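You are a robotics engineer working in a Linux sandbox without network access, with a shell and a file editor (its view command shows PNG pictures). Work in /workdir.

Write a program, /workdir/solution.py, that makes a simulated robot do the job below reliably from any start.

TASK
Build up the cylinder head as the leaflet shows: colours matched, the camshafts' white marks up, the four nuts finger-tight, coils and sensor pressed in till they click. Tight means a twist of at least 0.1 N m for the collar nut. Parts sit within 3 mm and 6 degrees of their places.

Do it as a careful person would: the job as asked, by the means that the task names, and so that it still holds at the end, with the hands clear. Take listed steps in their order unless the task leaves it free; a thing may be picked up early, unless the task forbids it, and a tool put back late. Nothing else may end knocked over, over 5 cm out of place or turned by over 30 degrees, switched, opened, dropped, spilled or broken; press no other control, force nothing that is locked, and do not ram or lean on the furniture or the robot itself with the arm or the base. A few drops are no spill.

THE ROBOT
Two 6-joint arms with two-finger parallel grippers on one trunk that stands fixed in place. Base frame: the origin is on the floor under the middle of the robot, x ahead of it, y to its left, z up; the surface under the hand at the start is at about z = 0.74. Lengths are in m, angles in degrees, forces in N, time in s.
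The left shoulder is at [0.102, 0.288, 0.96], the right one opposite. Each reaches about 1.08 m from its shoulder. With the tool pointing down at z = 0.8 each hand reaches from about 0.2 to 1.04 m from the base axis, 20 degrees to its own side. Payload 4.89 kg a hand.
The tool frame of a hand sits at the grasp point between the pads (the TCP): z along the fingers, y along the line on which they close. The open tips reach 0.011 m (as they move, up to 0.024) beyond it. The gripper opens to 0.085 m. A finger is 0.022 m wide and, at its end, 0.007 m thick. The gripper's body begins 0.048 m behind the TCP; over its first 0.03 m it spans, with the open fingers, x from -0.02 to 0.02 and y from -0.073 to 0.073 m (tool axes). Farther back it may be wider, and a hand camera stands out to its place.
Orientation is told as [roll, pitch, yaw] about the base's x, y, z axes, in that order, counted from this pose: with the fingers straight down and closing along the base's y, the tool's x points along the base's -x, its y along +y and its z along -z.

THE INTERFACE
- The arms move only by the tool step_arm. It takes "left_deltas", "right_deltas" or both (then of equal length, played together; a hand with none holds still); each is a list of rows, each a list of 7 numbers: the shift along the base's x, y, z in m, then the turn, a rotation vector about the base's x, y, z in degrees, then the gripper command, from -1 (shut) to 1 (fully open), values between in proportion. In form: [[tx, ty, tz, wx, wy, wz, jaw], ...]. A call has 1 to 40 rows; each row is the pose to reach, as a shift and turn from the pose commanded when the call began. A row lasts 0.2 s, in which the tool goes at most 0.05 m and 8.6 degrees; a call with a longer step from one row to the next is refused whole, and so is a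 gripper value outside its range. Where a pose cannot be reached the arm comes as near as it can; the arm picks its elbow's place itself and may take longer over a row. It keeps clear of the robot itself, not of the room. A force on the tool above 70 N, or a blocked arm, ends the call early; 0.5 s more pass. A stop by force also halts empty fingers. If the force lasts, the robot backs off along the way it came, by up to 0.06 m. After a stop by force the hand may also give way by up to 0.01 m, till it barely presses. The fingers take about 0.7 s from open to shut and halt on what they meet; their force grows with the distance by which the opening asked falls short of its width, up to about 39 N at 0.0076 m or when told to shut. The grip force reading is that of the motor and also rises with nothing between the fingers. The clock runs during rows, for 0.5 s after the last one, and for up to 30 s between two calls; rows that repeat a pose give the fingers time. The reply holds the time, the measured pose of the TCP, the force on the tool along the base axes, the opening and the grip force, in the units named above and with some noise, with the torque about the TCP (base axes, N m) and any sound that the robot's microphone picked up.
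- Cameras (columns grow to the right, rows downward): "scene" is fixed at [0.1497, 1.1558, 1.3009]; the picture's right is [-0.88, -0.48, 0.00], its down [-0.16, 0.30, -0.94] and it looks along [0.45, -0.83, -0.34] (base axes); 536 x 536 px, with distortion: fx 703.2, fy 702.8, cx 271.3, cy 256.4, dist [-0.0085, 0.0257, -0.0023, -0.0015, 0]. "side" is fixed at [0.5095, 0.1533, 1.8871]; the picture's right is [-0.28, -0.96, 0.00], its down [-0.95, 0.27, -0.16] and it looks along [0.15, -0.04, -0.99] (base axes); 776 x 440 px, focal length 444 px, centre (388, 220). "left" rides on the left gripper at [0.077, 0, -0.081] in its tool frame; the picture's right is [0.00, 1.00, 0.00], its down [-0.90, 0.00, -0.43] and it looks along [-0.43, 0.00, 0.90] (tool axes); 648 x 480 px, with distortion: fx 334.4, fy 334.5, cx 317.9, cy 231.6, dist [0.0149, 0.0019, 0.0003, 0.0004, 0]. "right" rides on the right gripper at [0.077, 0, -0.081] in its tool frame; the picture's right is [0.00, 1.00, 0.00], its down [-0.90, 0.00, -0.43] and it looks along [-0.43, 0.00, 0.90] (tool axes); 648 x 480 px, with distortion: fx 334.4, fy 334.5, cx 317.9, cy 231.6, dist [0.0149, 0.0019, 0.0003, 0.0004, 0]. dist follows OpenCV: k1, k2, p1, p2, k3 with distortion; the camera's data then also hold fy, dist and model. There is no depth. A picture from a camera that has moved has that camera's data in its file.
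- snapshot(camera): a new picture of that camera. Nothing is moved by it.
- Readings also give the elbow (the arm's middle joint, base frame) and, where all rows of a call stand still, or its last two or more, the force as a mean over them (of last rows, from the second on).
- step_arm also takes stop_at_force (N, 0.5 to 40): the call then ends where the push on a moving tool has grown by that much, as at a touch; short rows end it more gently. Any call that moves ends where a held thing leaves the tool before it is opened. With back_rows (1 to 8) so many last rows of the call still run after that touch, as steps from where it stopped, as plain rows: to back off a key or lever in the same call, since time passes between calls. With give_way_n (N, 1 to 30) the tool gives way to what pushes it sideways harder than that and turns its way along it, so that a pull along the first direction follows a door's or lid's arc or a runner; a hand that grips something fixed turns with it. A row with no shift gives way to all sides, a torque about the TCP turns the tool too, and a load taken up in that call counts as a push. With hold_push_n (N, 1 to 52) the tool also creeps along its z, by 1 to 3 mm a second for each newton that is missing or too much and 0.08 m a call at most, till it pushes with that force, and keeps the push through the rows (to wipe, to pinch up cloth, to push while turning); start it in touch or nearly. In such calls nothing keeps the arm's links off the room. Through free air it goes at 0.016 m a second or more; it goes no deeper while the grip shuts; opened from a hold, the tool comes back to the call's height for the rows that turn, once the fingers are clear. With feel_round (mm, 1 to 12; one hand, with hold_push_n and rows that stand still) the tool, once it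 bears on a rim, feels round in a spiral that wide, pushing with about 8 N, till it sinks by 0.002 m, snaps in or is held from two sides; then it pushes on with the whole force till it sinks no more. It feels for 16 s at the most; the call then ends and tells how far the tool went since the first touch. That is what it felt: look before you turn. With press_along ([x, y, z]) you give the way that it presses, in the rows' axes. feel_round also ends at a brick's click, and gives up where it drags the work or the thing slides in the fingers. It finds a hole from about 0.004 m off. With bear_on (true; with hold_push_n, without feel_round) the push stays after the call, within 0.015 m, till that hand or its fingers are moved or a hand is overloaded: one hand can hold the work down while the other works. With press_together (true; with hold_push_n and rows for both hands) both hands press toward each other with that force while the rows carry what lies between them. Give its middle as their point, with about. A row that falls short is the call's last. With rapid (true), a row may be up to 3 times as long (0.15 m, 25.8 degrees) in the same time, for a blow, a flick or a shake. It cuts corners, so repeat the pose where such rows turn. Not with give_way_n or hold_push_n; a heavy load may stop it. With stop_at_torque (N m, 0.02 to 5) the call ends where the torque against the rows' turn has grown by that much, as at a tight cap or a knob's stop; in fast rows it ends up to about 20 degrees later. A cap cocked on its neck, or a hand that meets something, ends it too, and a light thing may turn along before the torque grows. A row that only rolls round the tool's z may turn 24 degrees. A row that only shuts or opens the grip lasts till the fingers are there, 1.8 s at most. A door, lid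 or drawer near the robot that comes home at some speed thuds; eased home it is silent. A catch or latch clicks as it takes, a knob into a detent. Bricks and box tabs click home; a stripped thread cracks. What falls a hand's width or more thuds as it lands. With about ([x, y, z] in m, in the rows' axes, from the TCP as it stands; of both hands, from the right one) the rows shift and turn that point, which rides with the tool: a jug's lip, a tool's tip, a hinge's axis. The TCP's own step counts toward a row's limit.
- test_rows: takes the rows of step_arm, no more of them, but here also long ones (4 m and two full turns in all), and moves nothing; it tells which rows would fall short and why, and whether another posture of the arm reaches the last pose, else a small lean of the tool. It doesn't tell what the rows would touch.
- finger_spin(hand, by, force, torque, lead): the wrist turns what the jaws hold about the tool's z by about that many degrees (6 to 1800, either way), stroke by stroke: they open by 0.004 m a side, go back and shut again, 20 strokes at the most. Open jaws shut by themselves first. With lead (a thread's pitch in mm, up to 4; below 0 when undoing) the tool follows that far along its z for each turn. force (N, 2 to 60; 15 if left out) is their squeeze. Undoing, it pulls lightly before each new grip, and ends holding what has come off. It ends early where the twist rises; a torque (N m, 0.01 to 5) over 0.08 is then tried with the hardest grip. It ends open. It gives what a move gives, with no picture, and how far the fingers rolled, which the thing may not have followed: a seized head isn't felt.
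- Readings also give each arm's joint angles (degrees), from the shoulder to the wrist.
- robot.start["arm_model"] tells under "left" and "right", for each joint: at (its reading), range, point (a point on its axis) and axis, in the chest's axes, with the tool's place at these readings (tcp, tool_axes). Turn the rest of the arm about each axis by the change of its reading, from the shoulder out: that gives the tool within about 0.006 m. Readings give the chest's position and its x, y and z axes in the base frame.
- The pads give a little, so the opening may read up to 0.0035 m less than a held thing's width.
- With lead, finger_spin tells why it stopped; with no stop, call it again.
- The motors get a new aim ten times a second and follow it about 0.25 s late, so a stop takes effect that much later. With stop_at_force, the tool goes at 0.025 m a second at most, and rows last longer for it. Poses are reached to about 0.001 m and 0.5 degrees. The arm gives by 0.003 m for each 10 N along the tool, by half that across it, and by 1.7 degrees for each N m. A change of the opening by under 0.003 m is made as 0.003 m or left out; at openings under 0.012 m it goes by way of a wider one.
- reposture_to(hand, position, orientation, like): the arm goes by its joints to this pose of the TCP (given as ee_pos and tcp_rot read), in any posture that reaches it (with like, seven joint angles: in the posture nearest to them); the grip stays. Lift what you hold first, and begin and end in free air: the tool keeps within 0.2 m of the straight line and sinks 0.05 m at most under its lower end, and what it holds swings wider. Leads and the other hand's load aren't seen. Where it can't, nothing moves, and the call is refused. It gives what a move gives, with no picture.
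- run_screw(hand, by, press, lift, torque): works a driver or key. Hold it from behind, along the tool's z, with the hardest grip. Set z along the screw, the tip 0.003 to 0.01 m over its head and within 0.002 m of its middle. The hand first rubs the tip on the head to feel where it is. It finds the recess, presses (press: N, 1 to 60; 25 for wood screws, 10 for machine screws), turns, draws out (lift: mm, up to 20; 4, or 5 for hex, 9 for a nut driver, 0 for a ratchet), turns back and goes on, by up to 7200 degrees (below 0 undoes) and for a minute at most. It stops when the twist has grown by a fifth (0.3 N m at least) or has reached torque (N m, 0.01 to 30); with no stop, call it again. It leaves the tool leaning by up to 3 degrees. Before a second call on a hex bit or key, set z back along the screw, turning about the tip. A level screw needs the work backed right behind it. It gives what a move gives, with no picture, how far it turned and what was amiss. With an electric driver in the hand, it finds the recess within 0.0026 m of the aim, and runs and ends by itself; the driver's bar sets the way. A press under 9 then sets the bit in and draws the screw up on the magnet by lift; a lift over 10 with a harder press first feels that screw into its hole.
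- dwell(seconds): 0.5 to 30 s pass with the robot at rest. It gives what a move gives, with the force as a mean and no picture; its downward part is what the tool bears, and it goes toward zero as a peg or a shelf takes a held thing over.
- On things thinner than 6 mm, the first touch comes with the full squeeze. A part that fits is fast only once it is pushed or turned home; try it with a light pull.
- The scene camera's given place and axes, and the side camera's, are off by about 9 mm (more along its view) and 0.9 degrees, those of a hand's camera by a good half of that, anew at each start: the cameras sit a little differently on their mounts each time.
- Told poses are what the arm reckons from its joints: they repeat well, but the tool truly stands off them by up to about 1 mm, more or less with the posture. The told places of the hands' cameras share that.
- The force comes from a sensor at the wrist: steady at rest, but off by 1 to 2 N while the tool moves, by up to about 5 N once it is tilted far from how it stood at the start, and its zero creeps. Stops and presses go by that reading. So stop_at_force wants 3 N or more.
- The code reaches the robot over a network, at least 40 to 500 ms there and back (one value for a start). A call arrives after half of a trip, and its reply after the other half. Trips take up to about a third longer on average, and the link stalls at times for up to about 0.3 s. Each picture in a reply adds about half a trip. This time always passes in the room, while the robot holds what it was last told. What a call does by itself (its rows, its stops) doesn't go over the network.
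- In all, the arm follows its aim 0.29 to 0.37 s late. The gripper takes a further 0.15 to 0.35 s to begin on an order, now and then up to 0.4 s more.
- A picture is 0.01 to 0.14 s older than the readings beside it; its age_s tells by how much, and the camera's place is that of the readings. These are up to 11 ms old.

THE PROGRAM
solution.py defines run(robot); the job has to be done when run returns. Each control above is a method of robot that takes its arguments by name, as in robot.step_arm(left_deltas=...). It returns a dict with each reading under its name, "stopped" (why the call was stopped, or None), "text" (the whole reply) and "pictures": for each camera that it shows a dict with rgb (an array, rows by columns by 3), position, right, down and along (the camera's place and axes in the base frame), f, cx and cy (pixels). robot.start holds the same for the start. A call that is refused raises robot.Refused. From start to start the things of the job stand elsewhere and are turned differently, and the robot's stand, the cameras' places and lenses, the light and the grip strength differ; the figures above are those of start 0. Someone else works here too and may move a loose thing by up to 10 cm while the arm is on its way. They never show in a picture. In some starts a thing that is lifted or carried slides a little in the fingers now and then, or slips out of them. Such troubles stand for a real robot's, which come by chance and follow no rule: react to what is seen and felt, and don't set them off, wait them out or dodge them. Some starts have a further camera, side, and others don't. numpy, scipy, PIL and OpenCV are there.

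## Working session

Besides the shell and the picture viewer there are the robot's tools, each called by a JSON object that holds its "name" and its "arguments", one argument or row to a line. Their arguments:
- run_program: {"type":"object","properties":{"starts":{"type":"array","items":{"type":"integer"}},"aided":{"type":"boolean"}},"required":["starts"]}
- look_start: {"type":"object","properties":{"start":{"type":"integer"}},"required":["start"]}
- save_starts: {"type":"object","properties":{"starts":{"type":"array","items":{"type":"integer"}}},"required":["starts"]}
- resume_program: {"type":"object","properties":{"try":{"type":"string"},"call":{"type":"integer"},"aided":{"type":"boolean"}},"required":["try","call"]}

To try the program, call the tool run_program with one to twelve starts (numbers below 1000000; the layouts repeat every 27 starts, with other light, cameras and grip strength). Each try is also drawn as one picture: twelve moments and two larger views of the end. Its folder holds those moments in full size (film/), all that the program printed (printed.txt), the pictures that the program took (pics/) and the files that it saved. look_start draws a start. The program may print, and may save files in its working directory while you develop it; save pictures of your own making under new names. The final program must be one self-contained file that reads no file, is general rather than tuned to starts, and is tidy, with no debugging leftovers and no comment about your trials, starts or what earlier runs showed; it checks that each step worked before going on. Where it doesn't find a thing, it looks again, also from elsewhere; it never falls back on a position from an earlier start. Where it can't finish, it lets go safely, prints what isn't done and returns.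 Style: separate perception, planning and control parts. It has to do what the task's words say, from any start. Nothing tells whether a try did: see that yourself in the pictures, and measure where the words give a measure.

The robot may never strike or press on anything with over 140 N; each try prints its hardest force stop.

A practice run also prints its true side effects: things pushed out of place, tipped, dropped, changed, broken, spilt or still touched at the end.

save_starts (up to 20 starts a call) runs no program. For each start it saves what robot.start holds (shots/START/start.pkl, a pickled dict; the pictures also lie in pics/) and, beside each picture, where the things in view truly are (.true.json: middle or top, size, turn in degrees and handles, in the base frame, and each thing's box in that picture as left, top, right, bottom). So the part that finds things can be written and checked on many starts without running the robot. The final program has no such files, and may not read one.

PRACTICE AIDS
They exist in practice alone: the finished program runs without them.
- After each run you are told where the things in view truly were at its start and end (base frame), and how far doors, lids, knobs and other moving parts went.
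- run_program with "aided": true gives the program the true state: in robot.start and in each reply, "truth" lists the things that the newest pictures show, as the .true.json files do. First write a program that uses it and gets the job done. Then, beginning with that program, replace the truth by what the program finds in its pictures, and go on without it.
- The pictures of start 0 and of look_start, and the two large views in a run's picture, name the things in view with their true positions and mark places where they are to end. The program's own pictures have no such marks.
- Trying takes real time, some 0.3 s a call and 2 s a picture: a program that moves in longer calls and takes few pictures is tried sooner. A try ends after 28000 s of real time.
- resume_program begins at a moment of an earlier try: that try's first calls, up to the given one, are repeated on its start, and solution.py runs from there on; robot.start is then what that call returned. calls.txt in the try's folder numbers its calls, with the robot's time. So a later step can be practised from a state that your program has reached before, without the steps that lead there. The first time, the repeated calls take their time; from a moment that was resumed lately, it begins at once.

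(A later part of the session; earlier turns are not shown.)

{"name": "run_program", "arguments": {
  "starts": [97,98,60,63,66,74]
}}

```text
start 97: the program ran to its end; ended at 3523 s after 1049 calls; force stops 0; side effects: th coil0 on the floor; picture: runs/018_start97/film.png
truly, at the start (base frame, m): red-dot tappet middle [0.573, 0.107, 0.752], turned 75.0 degrees; red-dot tappet middle [0.63, 0.179, 0.752], turned -104.0 degrees; red-dot tappet middle [0.54, 0.205, 0.752], turned -50.0 degrees; red-dot tappet middle [0.62, -0.136, 0.752], turned -66.0 degrees; red-band camshaft middle [0.584, 0.454, 0.759], turned -131.0 degrees; blue-dot tappet middle [0.555, 0.299, 0.752], turned 159.0 degrees; blue-dot tappet middle [0.952, 0.12, 0.752], turned -42.0 degrees; blue-dot tappet middle [0.844, 0.106, 0.752], turned -76.0 degrees; blue-dot tappet middle [0.553, -0.075, 0.752], turned 140.0 degrees; blue-band camshaft middle [0.817, 0.304, 0.771], turned -99.0 degrees; bearing bridge middle [0.673, -0.195, 0.75], turned -97.0 degrees; bearing bridge middle [0.818, -0.382, 0.75], turned 101.0 degrees; collar nut middle [0.841, 0.042, 0.747], turned 130.0 degrees; collar nut middle [0.545, -0.23, 0.747], turned 91.0 degrees; collar nut middle [0.895, -0.177, 0.747], turned 20.0 degrees; collar nut middle [0.605, -0.051, 0.747], turned 112.0 degrees
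truly, at the end (base frame, m): red-dot tappet middle [0.679, 0.087, 0.803], turned 141.0 degrees; red-dot tappet middle [0.679, -0.037, 0.803], turned -73.0 degrees; red-dot tappet middle [0.679, -0.003, 0.803], turned -30.0 degrees; red-dot tappet middle [0.679, 0.053, 0.803], turned -23.0 degrees; red-band camshaft middle [0.679, 0.017, 0.829], turned -90.0 degrees; blue-dot tappet middle [0.751, 0.053, 0.803], turned -88.0 degrees; blue-dot tappet middle [0.751, 0.087, 0.803], turned -159.0 degrees; blue-dot tappet middle [0.751, -0.037, 0.803], turned -152.0 degrees; blue-band camshaft middle [0.745, 0.317, 0.777], turned -97.0 degrees; bearing bridge middle [0.715, 0.115, 0.839], turned -90.0 degrees; bearing bridge middle [0.715, -0.064, 0.839], turned 90.0 degrees; collar nut middle [0.826, 0.024, 0.748], turned -36.0 degrees; collar nut middle [0.545, -0.23, 0.747], turned 91.0 degrees; collar nut middle [0.895, -0.177, 0.747], turned 20.0 degrees; collar nut middle [0.605, -0.051, 0.747], turned 112.0 degrees; ignition coil middle [0.303, 0.149, 0.013], turned -93.0 degrees
SystemExit: time cap

start 98: the program ran to its end; ended at 2773 s after 948 calls; force stops 1, the hardest at 70 N; side effects: th cam red on the floor; picture: runs/018_start98/film.png
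truly, at the start (base frame, m): red-dot tappet middle [0.432, 0.04, 0.752], turned 175.0 degrees; red-dot tappet middle [0.322, -0.084, 0.752], turned 158.0 degrees; red-dot tappet middle [0.326, -0.233, 0.752], turned 49.0 degrees; red-dot tappet middle [0.33, 0.053, 0.752], turned 80.0 degrees; red-band camshaft middle [0.504, 0.042, 0.771], turned -90.0 degrees; blue-dot tappet middle [0.371, -0.002, 0.752], turned -90.0 degrees; blue-dot tappet middle [0.699, 0.03, 0.752], turned -78.0 degrees; blue-dot tappet middle [0.309, 0.112, 0.752], turned -77.0 degrees; blue-dot tappet middle [0.383, 0.179, 0.752], turned -63.0 degrees; blue-band camshaft middle [0.576, 0.042, 0.771], turned -90.0 degrees; bearing bridge middle [0.434, -0.435, 0.75], turned 74.0 degrees; bearing bridge middle [0.468, -0.64, 0.75], turned -117.0 degrees; collar nut middle [0.352, -0.666, 0.747], turned -88.0 degrees; collar nut middle [0.31, -0.513, 0.747], turned 48.0 degrees; collar nut middle [0.643, -0.301, 0.747], turned -152.0 degrees; collar nut middle [0.472, -0.364, 0.747], turned 166.0 degrees
truly, at the end (base frame, m): red-dot tappet middle [0.429, -0.197, 0.803], turned 137.0 degrees; red-dot tappet middle [0.429, -0.287, 0.803], turned 38.0 degrees; red-dot tappet middle [0.429, -0.163, 0.803], turned 2.0 degrees; red-dot tappet middle [0.429, -0.253, 0.803], turned 108.0 degrees; red-band camshaft middle [0.183, -0.668, 0.019], turned -24.0 degrees; blue-dot tappet middle [0.501, -0.253, 0.803], turned -133.0 degrees; blue-dot tappet middle [0.501, -0.163, 0.803], turned -9.0 degrees; blue-dot tappet middle [0.501, -0.287, 0.803], turned 137.0 degrees; blue-dot tappet middle [0.501, -0.197, 0.803], turned 52.0 degrees; blue-band camshaft middle [0.501, -0.233, 0.829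], turned -90.0 degrees; bearing bridge middle [0.466, -0.135, 0.839], turned 90.0 degrees; bearing bridge middle [0.465, -0.314, 0.839], turned -90.0 degrees; collar nut middle [0.352, -0.666, 0.747], turned -88.0 degrees; collar nut middle [0.31, -0.513, 0.747], turned 48.0 degrees; collar nut middle [0.643, -0.301, 0.747], turned -152.0 degrees; collar nut middle [0.472, -0.364, 0.747], turned 166.0 degrees
ValueError: need at least one array to concatenate

start 60: the program ran to its end; ended at 2171 s after 909 calls; force stops 0; side effects: none; picture: runs/018_start60/film.png
truly, at the start (base frame, m): red-dot tappet middle [0.584, 0.158, 0.752], turned 138.0 degrees; red-dot tappet middle [0.575, 0.084, 0.752], turned -138.0 degrees; red-dot tappet middle [0.503, 0.187, 0.752], turned -126.0 degrees; red-dot tappet middle [0.868, -0.01, 0.752], turned 93.0 degrees; red-band camshaft middle [0.821, 0.237, 0.771], turned -91.0 degrees; blue-dot tappet middle [0.682, 0.159, 0.752], turned 23.0 degrees; blue-dot tappet middle [0.579, -0.011, 0.752], turned -150.0 degrees; blue-dot tappet middle [0.657, 0.29, 0.752], turned 37.0 degrees; blue-dot tappet middle [0.577, 0.271, 0.752], turned 21.0 degrees; blue-band camshaft middle [0.892, 0.236, 0.771], turned -91.0 degrees; bearing bridge middle [0.635, -0.2, 0.75], turned -103.0 degrees; bearing bridge middle [0.883, -0.152, 0.75], turned -23.0 degrees; collar nut middle [0.581, -0.442, 0.747], turned -88.0 degrees; collar nut middle [0.723, -0.256, 0.747], turned 172.0 degrees; collar nut middle [0.573, -0.13, 0.747], turned -88.0 degrees; collar nut middle [0.608, -0.09, 0.747], turned -35.0 degrees
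truly, at the end (base frame, m): red-dot tappet middle [0.679, -0.053, 0.803], turned 135.0 degrees; red-dot tappet middle [0.679, 0.037, 0.803], turned -92.0 degrees; red-dot tappet middle [0.679, -0.087, 0.803], turned -88.0 degrees; red-dot tappet middle [0.679, 0.003, 0.803], turned -93.0 degrees; red-band camshaft middle [0.679, -0.033, 0.829], turned -90.0 degrees; blue-dot tappet middle [0.751, -0.087, 0.803], turned -38.0 degrees; blue-dot tappet middle [0.751, 0.037, 0.803], turned -92.0 degrees; blue-dot tappet middle [0.751, 0.003, 0.803], turned 33.0 degrees; blue-dot tappet middle [0.751, -0.053, 0.803], turned 39.0 degrees; blue-band camshaft middle [0.751, -0.033, 0.829], turned -90.0 degrees; bearing bridge middle [0.715, -0.115, 0.839], turned -90.0 degrees; bearing bridge middle [0.715, 0.065, 0.839], turned -90.0 degrees; collar nut middle [0.775, -0.115, 0.863], turned 135.0 degrees; collar nut middle [0.655, -0.115, 0.863], turned -105.0 degrees; collar nut middle [0.655, 0.065, 0.863], turned 150.0 degrees; collar nut middle [0.775, 0.065, 0.856], turned -11.0 degrees
The cylinder head is built up.

start 63: the program ran to its end; ended at 3823 s after 1054 calls; force stops 0; side effects: th coil1 on the floor; picture: runs/018_start63/film.png
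truly, at the start (base frame, m): red-dot tappet middle [0.587, 0.41, 0.752], turned 161.0 degrees; red-dot tappet middle [0.604, 0.05, 0.752], turned 9.0 degrees; red-dot tappet middle [0.664, 0.314, 0.752], turned -147.0 degrees; red-dot tappet middle [0.529, 0.155, 0.752], turned 53.0 degrees; red-band camshaft middle [0.913, 0.269, 0.759], turned -92.0 degrees; blue-dot tappet middle [0.526, 0.026, 0.752], turned 130.0 degrees; blue-dot tappet middle [0.586, 0.177, 0.752], turned -160.0 degrees; blue-dot tappet middle [0.671, 0.366, 0.752], turned 134.0 degrees; blue-dot tappet middle [0.899, -0.069, 0.752], turned -156.0 degrees; blue-band camshaft middle [0.825, 0.273, 0.771], turned -92.0 degrees; bearing bridge middle [0.873, -0.185, 0.75], turned 90.0 degrees; bearing bridge middle [0.846, 0.038, 0.75], turned -170.0 degrees; collar nut middle [0.714, -0.221, 0.747], turned 125.0 degrees; collar nut middle [0.719, -0.366, 0.747], turned 98.0 degrees; collar nut middle [0.655, -0.411, 0.747], turned 60.0 degrees; collar nut middle [0.768, -0.164, 0.747], turned 113.0 degrees
truly, at the end (base frame, m): red-dot tappet middle [0.679, -0.003, 0.803], turned 72.0 degrees; red-dot tappet middle [0.679, 0.087, 0.803], turned -79.0 degrees; red-dot tappet middle [0.679, 0.053, 0.803], turned 144.0 degrees; red-dot tappet middle [0.679, -0.037, 0.803], turned -25.0 degrees; red-band camshaft middle [0.679, 0.017, 0.829], turned -90.0 degrees; blue-dot tappet middle [0.751, 0.087, 0.803], turned 58.0 degrees; blue-dot tappet middle [0.751, -0.037, 0.803], turned 123.0 degrees; blue-dot tappet middle [0.751, 0.053, 0.803], turned -112.0 degrees; blue-band camshaft middle [0.751, 0.017, 0.829], turned -90.0 degrees; bearing bridge middle [0.715, -0.065, 0.839], turned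 90.0 degrees; bearing bridge middle [0.715, 0.115, 0.839], turned -90.0 degrees; collar nut middle [0.655, 0.115, 0.863], turned 0.0 degrees; collar nut middle [0.655, -0.065, 0.863], turned 31.0 degrees; collar nut middle [0.775, -0.065, 0.863], turned -30.0 degrees; collar nut middle [0.775, 0.115, 0.856], turned 111.0 degrees; ignition coil middle [0.715, 0.07, 0.827], turned -159.0 degrees
SystemExit: time cap

start 66: the program ran to its end; ended at 2240 s after 868 calls; force stops 0; side effects: none; picture: runs/018_start66/film.png
truly, at the start (base frame, m): red-dot tappet middle [0.911, -0.012, 0.752], turned 169.0 degrees; red-dot tappet middle [0.673, 0.271, 0.752], turned -6.0 degrees; red-dot tappet middle [0.661, 0.154, 0.752], turned -166.0 degrees; red-dot tappet middle [0.621, 0.256, 0.752], turned -29.0 degrees; red-band camshaft middle [0.804, 0.242, 0.771], turned -90.0 degrees; blue-dot tappet middle [0.712, 0.365, 0.752], turned -20.0 degrees; blue-dot tappet middle [0.967, 0.049, 0.752], turned -32.0 degrees; blue-dot tappet middle [0.936, -0.073, 0.752], turned 135.0 degrees; blue-dot tappet middle [0.957, 0.189, 0.752], turned -50.0 degrees; blue-band camshaft middle [0.876, 0.242, 0.771], turned -90.0 degrees; bearing bridge middle [0.629, 0.017, 0.75], turned 11.0 degrees; bearing bridge middle [0.645, -0.44, 0.75], turned 83.0 degrees; collar nut middle [0.632, -0.128, 0.747], turned -66.0 degrees; collar nut middle [0.749, -0.197, 0.747], turned 30.0 degrees; collar nut middle [0.827, -0.236, 0.747], turned -172.0 degrees; collar nut middle [0.622, -0.202, 0.747], turned -113.0 degrees
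truly, at the end (base frame, m): red-dot tappet middle [0.729, 0.037, 0.803], turned -71.0 degrees; red-dot tappet middle [0.729, 0.003, 0.803], turned -82.0 degrees; red-dot tappet middle [0.729, -0.087, 0.803], turned 118.0 degrees; red-dot tappet middle [0.729, -0.053, 0.803], turned -89.0 degrees; red-band camshaft middle [0.729, -0.033, 0.829], turned -90.0 degrees; blue-dot tappet middle [0.801, 0.003, 0.803], turned -140.0 degrees; blue-dot tappet middle [0.801, -0.053, 0.803], turned -45.0 degrees; blue-dot tappet middle [0.801, 0.037, 0.803], turned 80.0 degrees; blue-dot tappet middle [0.801, -0.087, 0.803], turned -126.0 degrees; blue-band camshaft middle [0.801, -0.033, 0.829], turned -90.0 degrees; bearing bridge middle [0.765, 0.065, 0.839], turned 90.0 degrees; bearing bridge middle [0.766, -0.115, 0.839], turned 90.0 degrees; collar nut middle [0.825, 0.065, 0.856], turned -54.0 degrees; collar nut middle [0.705, -0.115, 0.863], turned -30.0 degrees; collar nut middle [0.705, 0.065, 0.863], turned 60.0 degrees; collar nut middle [0.825, -0.115, 0.863], turned 168.0 degrees
The cylinder head is built up.

start 74: the program ran to its end; ended at 4567 s after 1250 calls; force stops 0; side effects: none; picture: runs/018_start74/film.png
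truly, at the start (base frame, m): red-dot tappet middle [0.722, 0.322, 0.752], turned -168.0 degrees; red-dot tappet middle [0.649, 0.094, 0.752], turned -90.0 degrees; red-dot tappet middle [0.76, 0.274, 0.752], turned -130.0 degrees; red-dot tappet middle [0.679, 0.027, 0.752], turned -5.0 degrees; red-band camshaft middle [0.907, 0.216, 0.771], turned -72.0 degrees; blue-dot tappet middle [0.793, 0.154, 0.752], turned -25.0 degrees; blue-dot tappet middle [0.717, 0.373, 0.752], turned -106.0 degrees; blue-dot tappet middle [0.947, -0.021, 0.752], turned 51.0 degrees; blue-dot tappet middle [0.717, 0.182, 0.752], turned 87.0 degrees; blue-band camshaft middle [0.976, 0.238, 0.771], turned -72.0 degrees; bearing bridge middle [0.768, -0.171, 0.75], turned -91.0 degrees; bearing bridge middle [0.977, -0.193, 0.75], turned -145.0 degrees; collar nut middle [0.695, 0.137, 0.747], turned 15.0 degrees; collar nut middle [0.658, -0.146, 0.747], turned 104.0 degrees; collar nut middle [0.706, -0.39, 0.747], turned -156.0 degrees; collar nut middle [0.709, -0.079, 0.747], turned -173.0 degrees
truly, at the end (base frame, m): red-dot tappet middle [0.779, -0.053, 0.803], turned 127.0 degrees; red-dot tappet middle [0.779, -0.087, 0.803], turned -167.0 degrees; red-dot tappet middle [0.779, 0.003, 0.803], turned 168.0 degrees; red-dot tappet middle [0.779, 0.037, 0.803], turned -67.0 degrees; red-band camshaft middle [0.779, -0.034, 0.829], turned -90.0 degrees; blue-dot tappet middle [0.851, 0.037, 0.803], turned -102.0 degrees; blue-dot tappet middle [0.851, 0.003, 0.803], turned 151.0 degrees; blue-dot tappet middle [0.851, -0.053, 0.803], turned 86.0 degrees; blue-dot tappet middle [0.851, -0.087, 0.803], turned 135.0 degrees; blue-band camshaft middle [0.911, 0.07, 0.759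], turned -61.0 degrees; bearing bridge middle [0.815, -0.115, 0.839], turned 90.0 degrees; bearing bridge middle [0.816, 0.065, 0.839], turned -90.0 degrees; collar nut middle [0.695, 0.137, 0.747], turned 15.0 degrees; collar nut middle [0.658, -0.146, 0.747], turned 104.0 degrees; collar nut middle [0.706, -0.39, 0.747], turned -156.0 degrees; collar nut middle [0.709, -0.079, 0.747], turned -173.0 degrees
SystemExit: time cap
```

```bash
cd /workdir; python3 dev/sum.py 018 | cut -c1-220 | head -120; wc -l src/*.py
```

```text
===== 018_start60 layout 6
 <43> found all head [714 -25 806] [array([0.06, -0. , -0.08]), array([-0.06, 0. , 0.08])]
 #blue tappet 2: <75> FORCED DROP at height 44 <90> FOUND blue tappet [839 52 751] [0.02 -0.03 1.] 0.78 stage 0
 #blue tappet 3: <123> FOUND blue tappet [602 228 751] [-0.01 0. 1.] 0.87 stage 0
 #red tappet 1: <175> FORCED DROP at height 70 <190> FOUND red tappet [859 -20 752] [1. -0. 0.03] 0.73 stage 0
 #red tappet 2: <221> FORCED DROP at height 76 <236> FOUND red tappet [564 -44 751] [-0.01 -0.01 -1.] 0.75 stage 0
 #red tappet 3: <256> == 3 right cost 5.9 final False lean 43 45 to [0. 0. 1.]
 #red tappet 4: <289> == 4 left cost 5.7 final False lean 45 45 to [1. 0. 0.] <307> == 4 right cost 5.9 final False lean 45 45 to [0. 0. 1.]
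 #red camshaft: <379> FORCED DROP at height 63 <391> FOUND red camshaft [754 204 758] [0.98 0.16 0.08] 0.59 stage 0
 #bridge 1: <420>  w 27 0.0 heard: thud <422> FORCED DROP at height 123 <434> FOUND bridge [684. -188 749] [-0. -0. 1.] 0.9 stage 0
 #bridge 2: <455> == 2 right cost 3.5 final False lean 14 12 to [0. 0. 1.]
 #red camshaft: <496> TRUE UP 11 stroke 11 opening 0.0234 leans [30. 18] <512> TRUE UP 11 stroke 11 opening 0.0234 leans [18. 29]
 #nut 1: <549> spun 2165 twist 1949
 #nut 3: <580> FORCED DROP nut at height 104 <609> FOUND nut [813 -149 747] [0.99 0.01 -0.14] 0.62 stage 1
 #nut 4: <633> == nut 4 right cost 9.7 final False lean 17 7 to [0.99 0. -0.14] <643> FORCED DROP nut at height 11 <670> FOUND nut [579 27 745] [0.99 0.13 -0.1] 0.6 stage 1 <674> == nut 4 left cost 10 final False lean 16
 #sensor: <730> FORCED DROP at height 11 <742> FOUND sensor [662 -227 752] [1. 0.03 0.] 0.74 stage 0 <745> == right cost 1.3 final False lean 2 0 to [1. 0. 0.]
 #coil 2: <818> == 2 right cost 1.5 final False lean 10 9 to [1. 0. 0.06]
 #red camshaft: <870> TRUE UP 9.679503256756014 stroke 9.7 opening 0.0234 leans [39. 29] <909> real time 1907 cpu 292
===== 018_start63 layout 9
 <46> found all head [714 24 806] [array([-0.16, 0.53, 0.63]), array([0.16, -0.53, -0.63])]
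 #blue tappet 4: <111> FORCED DROP at height 86 <126> FOUND blue tappet [697 -4.46 817] [-0.01 -0.01 1.] 0.72 stage 0
 #red camshaft: <254> FORCED DROP at height 80 <268> FOUND red camshaft [714 33 847] [0.77 0.63 0.08] 0.58 stage 0
 #nut 1: <340> FORCED DROP nut at height 62 <353> FOUND nut [835 90 747] [0. 0.03 1.] 0.92 stage 0 <369> spun 2180 twist 2231
 #nut 3: <408> FOUND nut [687 -431 747] [0. -0. 1.] 0.91 stage 0 <410> == nut 3 right cost 2.2 final False lean 24 24 to [0. 0. 1.]
 #nut 4: <449> == nut 4 right cost 2.3 final False lean 24 24 to [0. 0. 1.] <457>  w 0.0 31 stopped in row 12 (right hand): the held thing left the tool <470> FOUND nut [603 174 747] [-0.01 0.01 1.] 0.84 stage 0 <486> FE
 #sensor: <500> == left cost 1.9 final False lean 15 0 to [1. 0. 0.] <508> SLID [2.04 -0.09 10 -0.05 -11 0.71] <509>  w 0.0 32 stopped in row 4 (left hand): the held thing left the tool <521> FOUND sensor [613 226 753] [
 #coil 1: <557>  w 36 0.1 heard: thud, thud <558> FORCED DROP at height 11 <615> TROUBLE a can't be found <620> TROUBLE a has moved
 #coil 2: <720> TROUBLE a can't be found <794> TROUBLE a can't be found <794> GAVE UP the 2 could not be fitted: a can't be found <821> FOUND coil [656 65 808] [1. -0. -0.02] 0.42 stage 1 <821> TROUBLE a had to be looked
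===== 018_start66 layout 12
 <43> found all head [765 -25 806] [array([0.3 , 0.04, 0.25]), array([-0.3 , -0.04, -0.25])]
 #blue tappet 1: <55> FORCED DROP at height 76 <70> FOUND blue tappet [866 5.55 752] [0.03 0.03 1.] 0.79 stage 0
 #blue tappet 2: <99> FORCED DROP at height 74 <111> FOUND blue tappet [801 -88 814] [-0.52 0.08 0.85] 0.81 stage 0 <116> == 2 left cost 3.4 final False lean 27 6 to [0. 0. 1.]
 #blue tappet 4: <166> == 4 left cost 2.2 final False lean 24 24 to [0. 0. 1.]
 #red tappet 3: <242> FORCED DROP at height 74 <256> FOUND red tappet [699 11 817] [-0. 0.01 1.] 0.79 stage 0
 #red camshaft: <334> FORCED DROP at height 99 <346> FOUND red camshaft [760 207 773] [0.92 0.31 0.23] 0.54 stage 0
 #nut 1: <430> spun 2150 twist 2172
 #nut 2: <445> FORCED DROP nut at height 82 <457> FOUND nut [670 -20 747] [0. 0. -1.] 0.89 stage 0
 #nut 3: <485> FOUND nut [622 -202 747] [-0. -0.01 1.] 0.9 stage 0 <497> FORCED DROP nut at height 108 <519> FOUND nut [809 -215 747] [0.97 -0. -0.23] 0.66 stage 1 <526> == nut 3 left cost 10 final False lean 45 37 to [0
 #nut 4: <597> == nut 4 left cost 7.9 final False lean 18 55 to [0.42 0. 0.91] <607> FORCED DROP nut at height 11 <638> FOUND nut [640 205 747] [0.95 0.22 -0.21] 0.64 stage 1 <642> == nut 4 left cost 11 final False lean 
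 #sensor: <701> FORCED DROP at height 43 <714> FOUND sensor [647 -78 762] [-0. -0. 1.] 0.71 stage 0
 #coil 1: <747> == 1 right cost 1.8 final False lean 15 3 to [-1. -0. 0.06] <758> FORCED DROP at height 12 <770> FOUND coil [864 -233 753] [1. -0. 0.05] 0.72 stage 0 <773> == 1 right cost 1.5 final False lean 3 3 to [1. 
 #coil 2: <821> == 2 right cost 2.0 final False lean 15 3 to [-1. -0. 0.06] <868> real time 1912 cpu 296
===== 018_start74 layout 20
 <45> found all head [815 -24 805] [array([-0.04, -0.14, 0.11]), array([0.04, 0.14, -0.11])]
 #blue tappet 2: <82> FOUND blue tappet [655 195 751] [-0. -0. 1.] 0.85 stage 0
 #red tappet 3: <178> FELT ROUND [-1.01 1.09 0.8] [-0.1 0.3 1.3]
 #blue camshaft: <222> FORCED DROP at height 76 <237> FOUND blue camshaft [911 82 758] [0.99 0.08 0.08] 0.56 stage 0 <241> SHOVE [911 83 758] [23 -15 0.] left 15 <261> FOUND blue camshaft [914 82 758] [0.98 -0.17 0.08] 0
 #red camshaft: <643> FORCED DROP at height 99 <658> FOUND red camshaft [858 37 838] [0.48 0.88 -0.05] 0.59 stage 0 <663> == left cost 5.9 final False lean 7 47 to [1. -0.01 -0.] <667> MISSED True 0.0346 0.0184 <689> FOU
 #bridge 2: <885> == 2 left cost 5.2 final False lean 12 12 to [0. 0. 1.]
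 #blue camshaft: <> if not any(map(is_sure, found)) and self.bears_out(thing, views): <1250> real time 4505 cpu 1245
===== 018_start97 layout 16
 <60> found all head [714 24 806] [array([-0.2 , -0.03, 0.48]), array([0.2 , 0.03, -0.48])]
 #blue camshaft: <220> FORCED DROP at height 118 <235> FOUND blue camshaft [958 66 763] [-1. -0. 0.04] 0.53 stage 0 <239> == left cost 9.7 final False lean 31 51 to [-0.18 -0.98 -0.] <268> FOUND blue camshaft [737. 319 7
 #red camshaft: <676> FOUND red camshaft [593 455 759] [0.99 -0.08 0.08] 0.54 stage 0 <688>  w 25 0.1 heard: thud, thud | hardest press of base, trunk or arm so far: 69 N | stops so far: 6 <689>  w 25 0.1 heard: thud | h
 #bridge 1: <771> FORCED DROP at height 122 <783> FOUND bridge [731 -131 750] [0.01 -0. 1.] 0.92 stage 0
 #bridge 2: <802> == 2 right cost 3.7 final False lean 25 24 to [0. 0. 1.]
 #blue camshaft: <845> TROUBLE a has moved <853> TROUBLE a has moved <915> FORCED DROP at height 43 <991> TROUBLE the right arm did not get to its pose (None) <993> TROUBLE the right arm did not get to its pose (None) <1
===== 018_start98 layout 17
 <65> found all head [465 -225. 805] [array([-0.01, -0.02, -0.32]), array([0.01, 0.02, 0.32])]
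 #blue tappet 1: <77> FORCED DROP at height 46 <89> FOUND blue tappet [406 -60 753] [-1. 0. 0.01] 0.73 stage 0
 #blue tappet 3: <134> FORCED DROP at height 86 <146> FOUND blue tappet [480 -197 819] [1. -0. 0.01] 0.79 stage 0 <151> == 3 right cost 6.2 final False lean 29 60 to [0. 0. 1.]
 #blue tappet 4: <185> == 4 right cost 5.3 final False lean 53 36 to [0. 0. 1.]
 #red tappet 1: <215> TROUBLE on the way to a view the left arm did not get to its pose (None)
 #red tappet 3: <260> FORCED DROP at height 76 <272> FOUND red tappet [353 -184 751] [0.03 -0. 1.] 0.85 stage 0
 #blue camshaft: <324> FORCED DROP at height 111 <336> FOUND blue camshaft [640 -209 758] [-0.71 -0.7 0.08] 0.57 stage 0 <342> == left cost 7.0 final False lean 25 60 to [1. -0. 0.]
 #red camshaft: <390>  w 25 0.2 heard: thud, thud <391> FORCED DROP at height 114 <475> TROUBLE a can't be found <546> TROUBLE on the way to a view the right arm did not get to its pose (None) <547> TROUBLE on the way to
 #bridge 2: <593>  w 25 0.2 stops so far: 1, the hardest at 70 N | stopped in row 1 (right hand): the force on the tool passed its limit at 70 N (th
 #red camshaft: <672> TROUBLE on the way to a view no free way <675> TROUBLE on the way to a view the right arm did not get to its pose (the arm fell short) <683> TROUBLE on the way to a view no free way <685> TROUBLE a 
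   107 src/10_geometry.py
   133 src/15_solids.py
    90 src/17_outlines.py
    73 src/20_things.py
   146 src/22_parts.py
    36 src/24_seats.py
   179 src/30_vision.py
    37 src/32_tints.py
    70 src/34_head.py
   242 src/36_finding.py
   116 src/37_fallen.py
   157 src/38_scene.py
    56 src/50_kinematics.py
   152 src/52_collision.py
    70 src/53_carrying.py
    39 src/54_views.py
   351 src/56_grasps.py
   148 src/60_arm.py
   209 src/70_lookout.py
   375 src/80_job.py
  2786 total
```

```bash
cd /workdir; cat src/80_job.py
```

```text
# ======================================================================================
# CONTROL: taking, carrying and placing parts
# ======================================================================================

class Handler(Lookout):
    """Takes parts and puts them down. held is the part in the hand, and hold the tool's pose in that part's frame."""

    def __init__(self, robot):
        super().__init__(robot)
        self.held, self.hold, self.width = None, None, None

    def inspect(self, thing, move=None):
        """Looks at a part from close by, to take its pose anew and to see that its neighbours are still there."""
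        wishes = dict(arms=[move.arm], wrist=move.arm.kinematics.solve(move.take)[0][5]) if move else {}
        plain = thing.kind not in CAMSHAFTS.values() and thing.kind.lies_as_usual(thing.pose)
        views = self.look_round(thing.middle, close_range(thing.kind), (10,) if plain else (10, 35), **wishes)
        if views and not self.scene.track(thing, views):
            self.lose(thing)
        log('inspected', thing.kind.name, thing.middle * 1000, thing.pose[2, :3])  #dev
        for other in self.scene.forget_gone(views) if views else ():
            self.lose(other)
        return views

    def lose(self, thing, why="was not where it had been", weight=1):
        """Looks for a thing anew whose place is in doubt, and breaks off the present move."""
        if thing in self.scene.things:
            self.scene.things.remove(thing)
        if thing.kind in PARTS:
            self.look_for(thing.kind, thing.middle)
        else:
            self.scene.search(self.look_round(thing.middle, (0.4, 0.44, 0.36), (8, 28)))
        raise Trouble(f"a {thing.kind.name} {why}", weight)

    def take_hold(self, thing, move, views):
        """Brings the open fingers round a part, after a last look, and shuts them."""
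        arm, before = move.arm, thing.pose
        top = place(thing.pose, thing.kind.skin)
        top = top[np.linalg.norm((top - move.take[:3, 3])[:, :2], axis=1) < 0.07, 2].max(initial=0.0)
        rise = max(top + 0.022 - place(move.take, fingertip(move.width) * EZ)[2], 0.025)
        self.travel(arm, arm.planner.drawn_in(drawn_back(move.take, rise), 4 * MM), opening=move.opening)
        view = arm.look()
        if view.shows(thing.middle[None], self.scene.solids(thing))[0] and not self.scene.track(thing, [view]):
            self.lose(thing)
        if not self.scene.track(thing, views + [view]) or apart(before, thing.pose)[0] > 2.5 * MM:
            raise Trouble(f"a {thing.kind.name} has moved")
        take = thing.pose @ inverse(before) @ move.take
        log('last look', (thing.pose[:3, 3] - before[:3, 3]) * 1000)  #dev
        met = arm.close_in(take, 18 * MM)
        if not met:
            arm.grip(0.0)
        if met or not -4 * MM < arm.opening - move.width < 3 * MM:
            log('MISSED', met, arm.opening, move.width)  #dev
            arm.barred.append(take)
            arm.grip(max(move.opening, arm.opening + 3 * MM))
            arm.withdraw()
            self.lose(thing)
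        self.held, self.hold, self.width = thing, move.hold, arm.opening
        arm.load = tuple(moved(thing.kind.solids, inverse(self.hold)))

    def lift_off(self):
        """Lifts the part just taken, but leaves it where it is if it sticks."""
        arm, thing = self.active, self.held
        start = arm.aim
        stuck = arm.rise(0.012, 0.004, stop_at_force=30)
        self.check_grip()
        if stuck:
            arm.slide(start, 0.004, stop_at_force=10)
            arm.barred.append(start)
            self.let_go()
            raise Trouble(f"a {thing.kind.name} sticks", 3)

    def check_grip(self):
        """Makes sure that the part is still in the fingers; else looks for it."""
        arm, thing = self.active, self.held
        thing.pose = arm.pose @ inverse(self.hold)
        if arm.opening < 6 * MM:
            log('DROPPED', thing.kind.name, thing.middle * 1000)  #dev
            self.held, arm.load = None, ()
            arm.rise(0.05)
            self.lose(thing)

    def let_go(self):
        arm, thing = self.active, self.held
        thing.pose = arm.pose @ inverse(self.hold)
        arm.grip(max(self.width, min(arm.opening, self.width + 2 * MM)) + HANDLING[thing.kind].release)
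        self.held, arm.load = None, ()
        arm.withdraw()

    def carry(self, target):
        arm = self.active
        way = low_way(arm, arm.aim, target, self.held, self.hold, self.scene, self.obstacles(arm, self.held))
        if way is None: log('ODD: no low way')  #dev
        try:
            self.travel(arm, target, self.held, way=way)
        finally:
            self.check_grip()

    def hover(self, goal, rise):
        """Carries the held part to this height above its goal and takes a new measure of how it is held."""
        arm = self.active
        for _ in range(3):
            self.carry(arm.planner.drawn_in(shifted(goal @ self.hold, rise * EZ), MM))
            view = arm.look()
            before, hold = self.hold, held_pose(self.held.kind, self.hold, view)
            if hold is not None:
                self.hold = hold
                arm.load = tuple(moved(self.held.kind.solids, inverse(hold)))
            if np.less(apart(before, self.hold), (5 * MM, 6)).all():
                break
        return view

    def put_down(self, goal):
        arm, thing = self.active, self.held
        self.hover(goal, 0.02 if thing.kind in CAMSHAFTS.values() else 0.012)
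        arm.slide(shifted(goal @ self.hold, 0.005 * EZ))
        arm.feel_down(0.014, 3.5, 1.2 * MM)
        self.check_grip()
        self.let_go()
        if not thing.kind.stays(goal):
            self.lose(thing)

    def shove(self, thing):
        """Pushes a part that can't be taken where it lies to where it has more room."""
        plan = plan_shove(self.scene, self.arms, thing)
        if plan is None:
            self.lose(thing, "can't be taken", 4)
        arm, start, shift = plan
        log('SHOVE', thing.kind.name, thing.middle * 1000, shift * 1000, arm.side, round(angle_between(start[:3, 2], -EZ)))  #dev
        self.travel(arm, arm.planner.drawn_in(shifted(start, 0.035 * EZ), 2 * MM), opening=0.0)
        arm.barred.append(start)
        if not arm.slide(start, 0.005, stop_at_force=5):
            arm.slide(shifted(start, shift), 0.005, stop_at_force=12)
            thing.pose = shifted(thing.pose, (arm.pose[:3, 3] - start[:3, 3]) * [1, 1, 0])
            arm.slide(shifted(arm.aim, -4 * MM * unit(shift)))
        arm.rise(0.05)
        self.lose(thing)

    def free_hand(self):
        """After a mishap, puts a part that is still held down on the bench."""
        if self.held:
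            self.active.grip(0.0)
            self.check_grip()
            goal = plan_put_down(self.scene, self.arms, self.active, self.held, self.hold, self.width)
            if goal is None:
                self.active.feel_down(0.2, 3.5, 4 * MM)
                self.let_go()
            else:
                self.put_down(goal)


# ======================================================================================
# CONTROL: the assembly
# ======================================================================================

NUT_TWIST = 0.25
PRESS_FORCES = (18, 28, 38, 50)
ROLL_LIMIT = 3.0
PATIENCE = 16


class Job(Handler):
    def handiest_arms(self):
        return sorted(self.arms, key=lambda arm: arm is not self.active)

    def next_part(self, seat):
        """The loose part of the seat's kind that is best taken next, with its move if there is one."""
        if not self.scene.loose(seat.kind):
            self.look_for(seat.kind, self.scene.head[:3, 3])
            raise Trouble(f"a {seat.kind.name} had to be looked for")
        plans = []
        for thing in sorted(self.scene.loose(seat.kind), key=lambda thing: np.linalg.norm(thing.middle - self.scene.head[:3, 3])):
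            move, final = plan_move(self.scene, self.arms, thing, seat) or (None, False)
            if final or thing.middle[2] > self.scene.head[2, 3]:
                return thing, move
            plans.append((thing, move))
        return min(plans, key=lambda plan: plan[1] is None)

    def bring(self, seat):
        """Moves a part to the seat, or one step nearer to that."""
        thing, move = self.next_part(seat)
        views = self.inspect(thing, move)
        plan = plan_move(self.scene, self.arms, thing, seat)
        if plan is None:
            return self.shove(thing)
        move, final = plan
        log('==', seat.name, move.arm.side, 'cost', round(move.cost, 1), 'final', final, 'lean', round(angle_between(move.take[:3, 2], -EZ)), round(angle_between((move.goal @ move.hold)[:3, 2], -EZ)), 'to', move.goal[2, :3])  #dev
        self.take_hold(thing, move, views)
        self.lift_off()
        if final:
            self.insert(seat, move.goal)
        else:
            self.put_down(move.goal)

    def lower_into(self, seat, goal):
        """Lowers the held part into its seat as far as it goes without force."""
        arm, thing, handling = self.active, self.held, HANDLING[seat.kind]
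        for pause in handling.pauses[:-1]:
            self.hover(goal, handling.entry + pause)
        for _ in range(3):
            view = self.hover(goal, handling.entry + handling.pauses[-1])
            head = self.scene.head_in(view, solids_of(self.scene.things))
            log('head seen off by', (head[:3, 3] - self.scene.head[:3, 3]) * 1000)  #dev
            home = shifted(goal, place(head, seat.pose[:3, 3]) - goal[:3, 3]) @ self.hold
            arm.settle(shifted(home, (handling.entry + 0.003) * EZ))
            self.check_grip()
            arm.feel_down(handling.entry + 0.007, handling.push, 2 * MM)
            self.check_grip()
            log('lowered', (arm.pose[:3, 3] - home[:3, 3]) * 1000, arm.force)  #dev
            if arm.pose[2, 3] - home[2, 3] > handling.stand:
                arm.press(10, feel_round=2.5)
                self.check_grip()
                log('FELT ROUND', (arm.pose[:3, 3] - home[:3, 3]) * 1000, arm.force)  #dev
            if arm.pose[2, 3] - home[2, 3] < handling.stand:
                return
            arm.rise(handling.entry + 0.012 - (arm.pose[2, 3] - home[2, 3]))
        arm.barred.append(home)
        raise Trouble(f"the {seat.name} does not go in")

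    def insert(self, seat, goal):
        arm, thing = self.active, self.held
        arm.clicked = False
        self.lower_into(seat, goal)
        thing.seat = seat
        if seat.kind is NUT:
            self.held, arm.load = None, ()
            return self.screw_down(thing)
        self.let_go()
        thing.pose, thing.finished = shifted(goal, seat.proud * EZ), False
        self.confirm(thing, [arm.look()])

    def confirm(self, thing, views):
        """Makes sure that a part sits in its seat, with a closer look if these views leave doubt."""
        if not self.scene.sits(thing, views):
            views = self.look_round(thing.middle, close_range(thing.kind), (12, 32))
            if views and not self.scene.sits(thing, views):
                self.lose(thing)
        if thing.kind in CAMSHAFTS.values():
            log('roll', angle_between(thing.pose[:3, 0], EZ))  #dev
            thing.finished = angle_between(thing.pose[:3, 0], EZ) < ROLL_LIMIT
        elif not thing.seat.proud:
            thing.finished = True

    def finish(self, thing):
        """Does what is left to do on a part that sits in its seat."""
        if thing.kind is NUT:
            self.reach_for(thing, plan_spin(self.scene, self.handiest_arms(), thing), 0.024, 0.02)
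            self.active.feel_down(0.02, 4, 3 * MM)
            self.screw_down(thing)
        elif thing.kind in (SENSOR, COIL):
            self.press_home(thing)
        else:
            self.confirm(thing, self.look_round(thing.middle, close_range(thing.kind), (10, 30)))
            if not thing.finished:
                self.true_up(thing)

    def reach_for(self, thing, plan, opening, rise):
        """Goes to this height above a planned tool pose at a part in the head, and gives that pose."""
        if plan is None:
            raise Trouble(f"the {thing.seat.name} can't be reached")
        arm, T = plan
        self.travel(arm, shifted(T, rise * EZ), opening=opening)
        arm.settle(shifted(T, rise * EZ))
        return T

    def true_up(self, thing):
        """Rolls a camshaft in its saddles by one stroke towards marks up."""
        plan = plan_roll(self.scene, self.handiest_arms(), thing)
        if plan is None:
            raise Trouble(f"the {thing.kind.name} can't be rolled in place", 5)
        arm, opening, stroke = plan
        log('TRUE UP', angle_between(thing.pose[:3, 0], EZ), 'stroke', round(apart(stroke[0], stroke[-1])[1], 1), 'opening', opening, 'leans', angle_between(stroke[[0, -1], :3, 2], -EZ))  #dev
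        self.travel(arm, arm.planner.drawn_in(drawn_back(stroke[0], 0.04), 2 * MM), opening=opening)
        arm.settle(drawn_back(stroke[0], 0.018))
        if arm.close_in(stroke[0], 15 * MM):
            arm.barred.append(stroke[0])
        else:
            arm.grip(0.0)
            arm.follow(stroke[1:] @ inverse(stroke[0]) @ arm.aim, hold=1, stop_at_force=20)
            arm.grip(opening)
        arm.withdraw()

    def screw_down(self, thing):
        """Spins the nut between the fingers down its stud till it is tight."""
        arm, rolled, tight = self.active, 0.0, False
        home = self.scene.head @ thing.seat.pose
        turns = max(thing.pose[2, 3] - home[2, 3], 0.0) / THREAD_PITCH
        while rolled < 3200 and not tight:
            angle, stopped = arm.spin(1200, torque=NUT_TWIST)
            rolled, tight = rolled + max(angle, 150), "twist" in str(stopped)
        log('spun', rolled, stopped, round(turns * 360))  #dev
        arm.grip(0.021)
        arm.rise(0.045)
        thing.pose, thing.finished = home, tight and rolled > 360 * (turns - 1.5)
        if not thing.finished:
            self.lose(thing)

    def press_home(self, thing):
        """Presses on top of a part with the shut fingers till it clicks."""
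        home = self.reach_for(thing, plan_press(self.scene, self.handiest_arms(), thing), 0.0, 0.012)
        arm = self.active
        arm.feel_down(0.017, 4, 2 * MM)
        log('touched', (arm.pose[:3, 3] - home[:3, 3]) * 1000)  #dev
        if arm.pose[2, 3] > home[2, 3] - 3 * MM:
            for force in PRESS_FORCES:
                arm.press(force)
                if arm.clicked:
                    break
            log('pressed', force, arm.clicked, (arm.pose[:3, 3] - home[:3, 3]) * 1000)  #dev
        depth = home[2, 3] - arm.pose[2, 3]
        arm.rise(0.05)
        thing.finished, arm.clicked = -0.8 * MM < depth < 3 * MM or arm.clicked, False
        if not thing.finished:
            self.lose(thing)
        thing.pose = self.scene.head @ thing.seat.pose

    def fill(self, seat):
        patience, last = PATIENCE, None
        while patience > 0 and not self.is_done(seat):
            try:
                self.free_hand()
                thing = self.scene.part_in(seat)
                if thing is None:
                    self.bring(seat)
                else:
                    self.finish(thing)
                patience -= 1
            except Trouble as trouble:
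                log('TROUBLE', trouble)  #dev
                patience, last = patience - trouble.weight, trouble
        if not self.is_done(seat):
            raise Trouble(f"the {seat.name} could not be fitted: {last}")

    def is_done(self, seat):
        thing = self.scene and self.scene.part_in(seat)
        return bool(thing and thing.finished)

    def look_over(self, seats):
        """Checks the parts in these seats from above."""
        views = self.look_round(self.scene.head[:3, 3] + 0.02 * EZ, (0.25, 0.29, 0.33), (8, 28))
        for thing in filter(None, map(self.scene.part_in, seats)):
            self.confirm(thing, views)

    def build(self):
        for number, stage in enumerate(STAGES):
            shafts = [seat for earlier in STAGES[:number] for seat in earlier if seat.kind in CAMSHAFTS.values()]
            for _ in range(3):
                for seat in shafts + stage:
                    self.fill(seat)
                try:
                    self.look_over(shafts + stage)
                except Trouble as trouble:
                    log('TROUBLE', trouble)  #dev
                if all(map(self.is_done, shafts + stage)):
                    break

    def stand_clear(self):
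        """Puts down what is still held and takes the hands away."""
        for _ in range(3):
            try:
                self.free_hand()
                return self.active and self.park(self.active)
            except Trouble:
                continue


def run(robot):
    job = Job(robot)
    try:
        job.survey()
        job.build()
    except Trouble as trouble:
        print(f"Stopped: {trouble}.")
    job.stand_clear()
    left = [seat.name for seat in SEATS if not job.is_done(seat)]
    print("Not done: " + ", ".join(left) if left else "The cylinder head is built up.")
```

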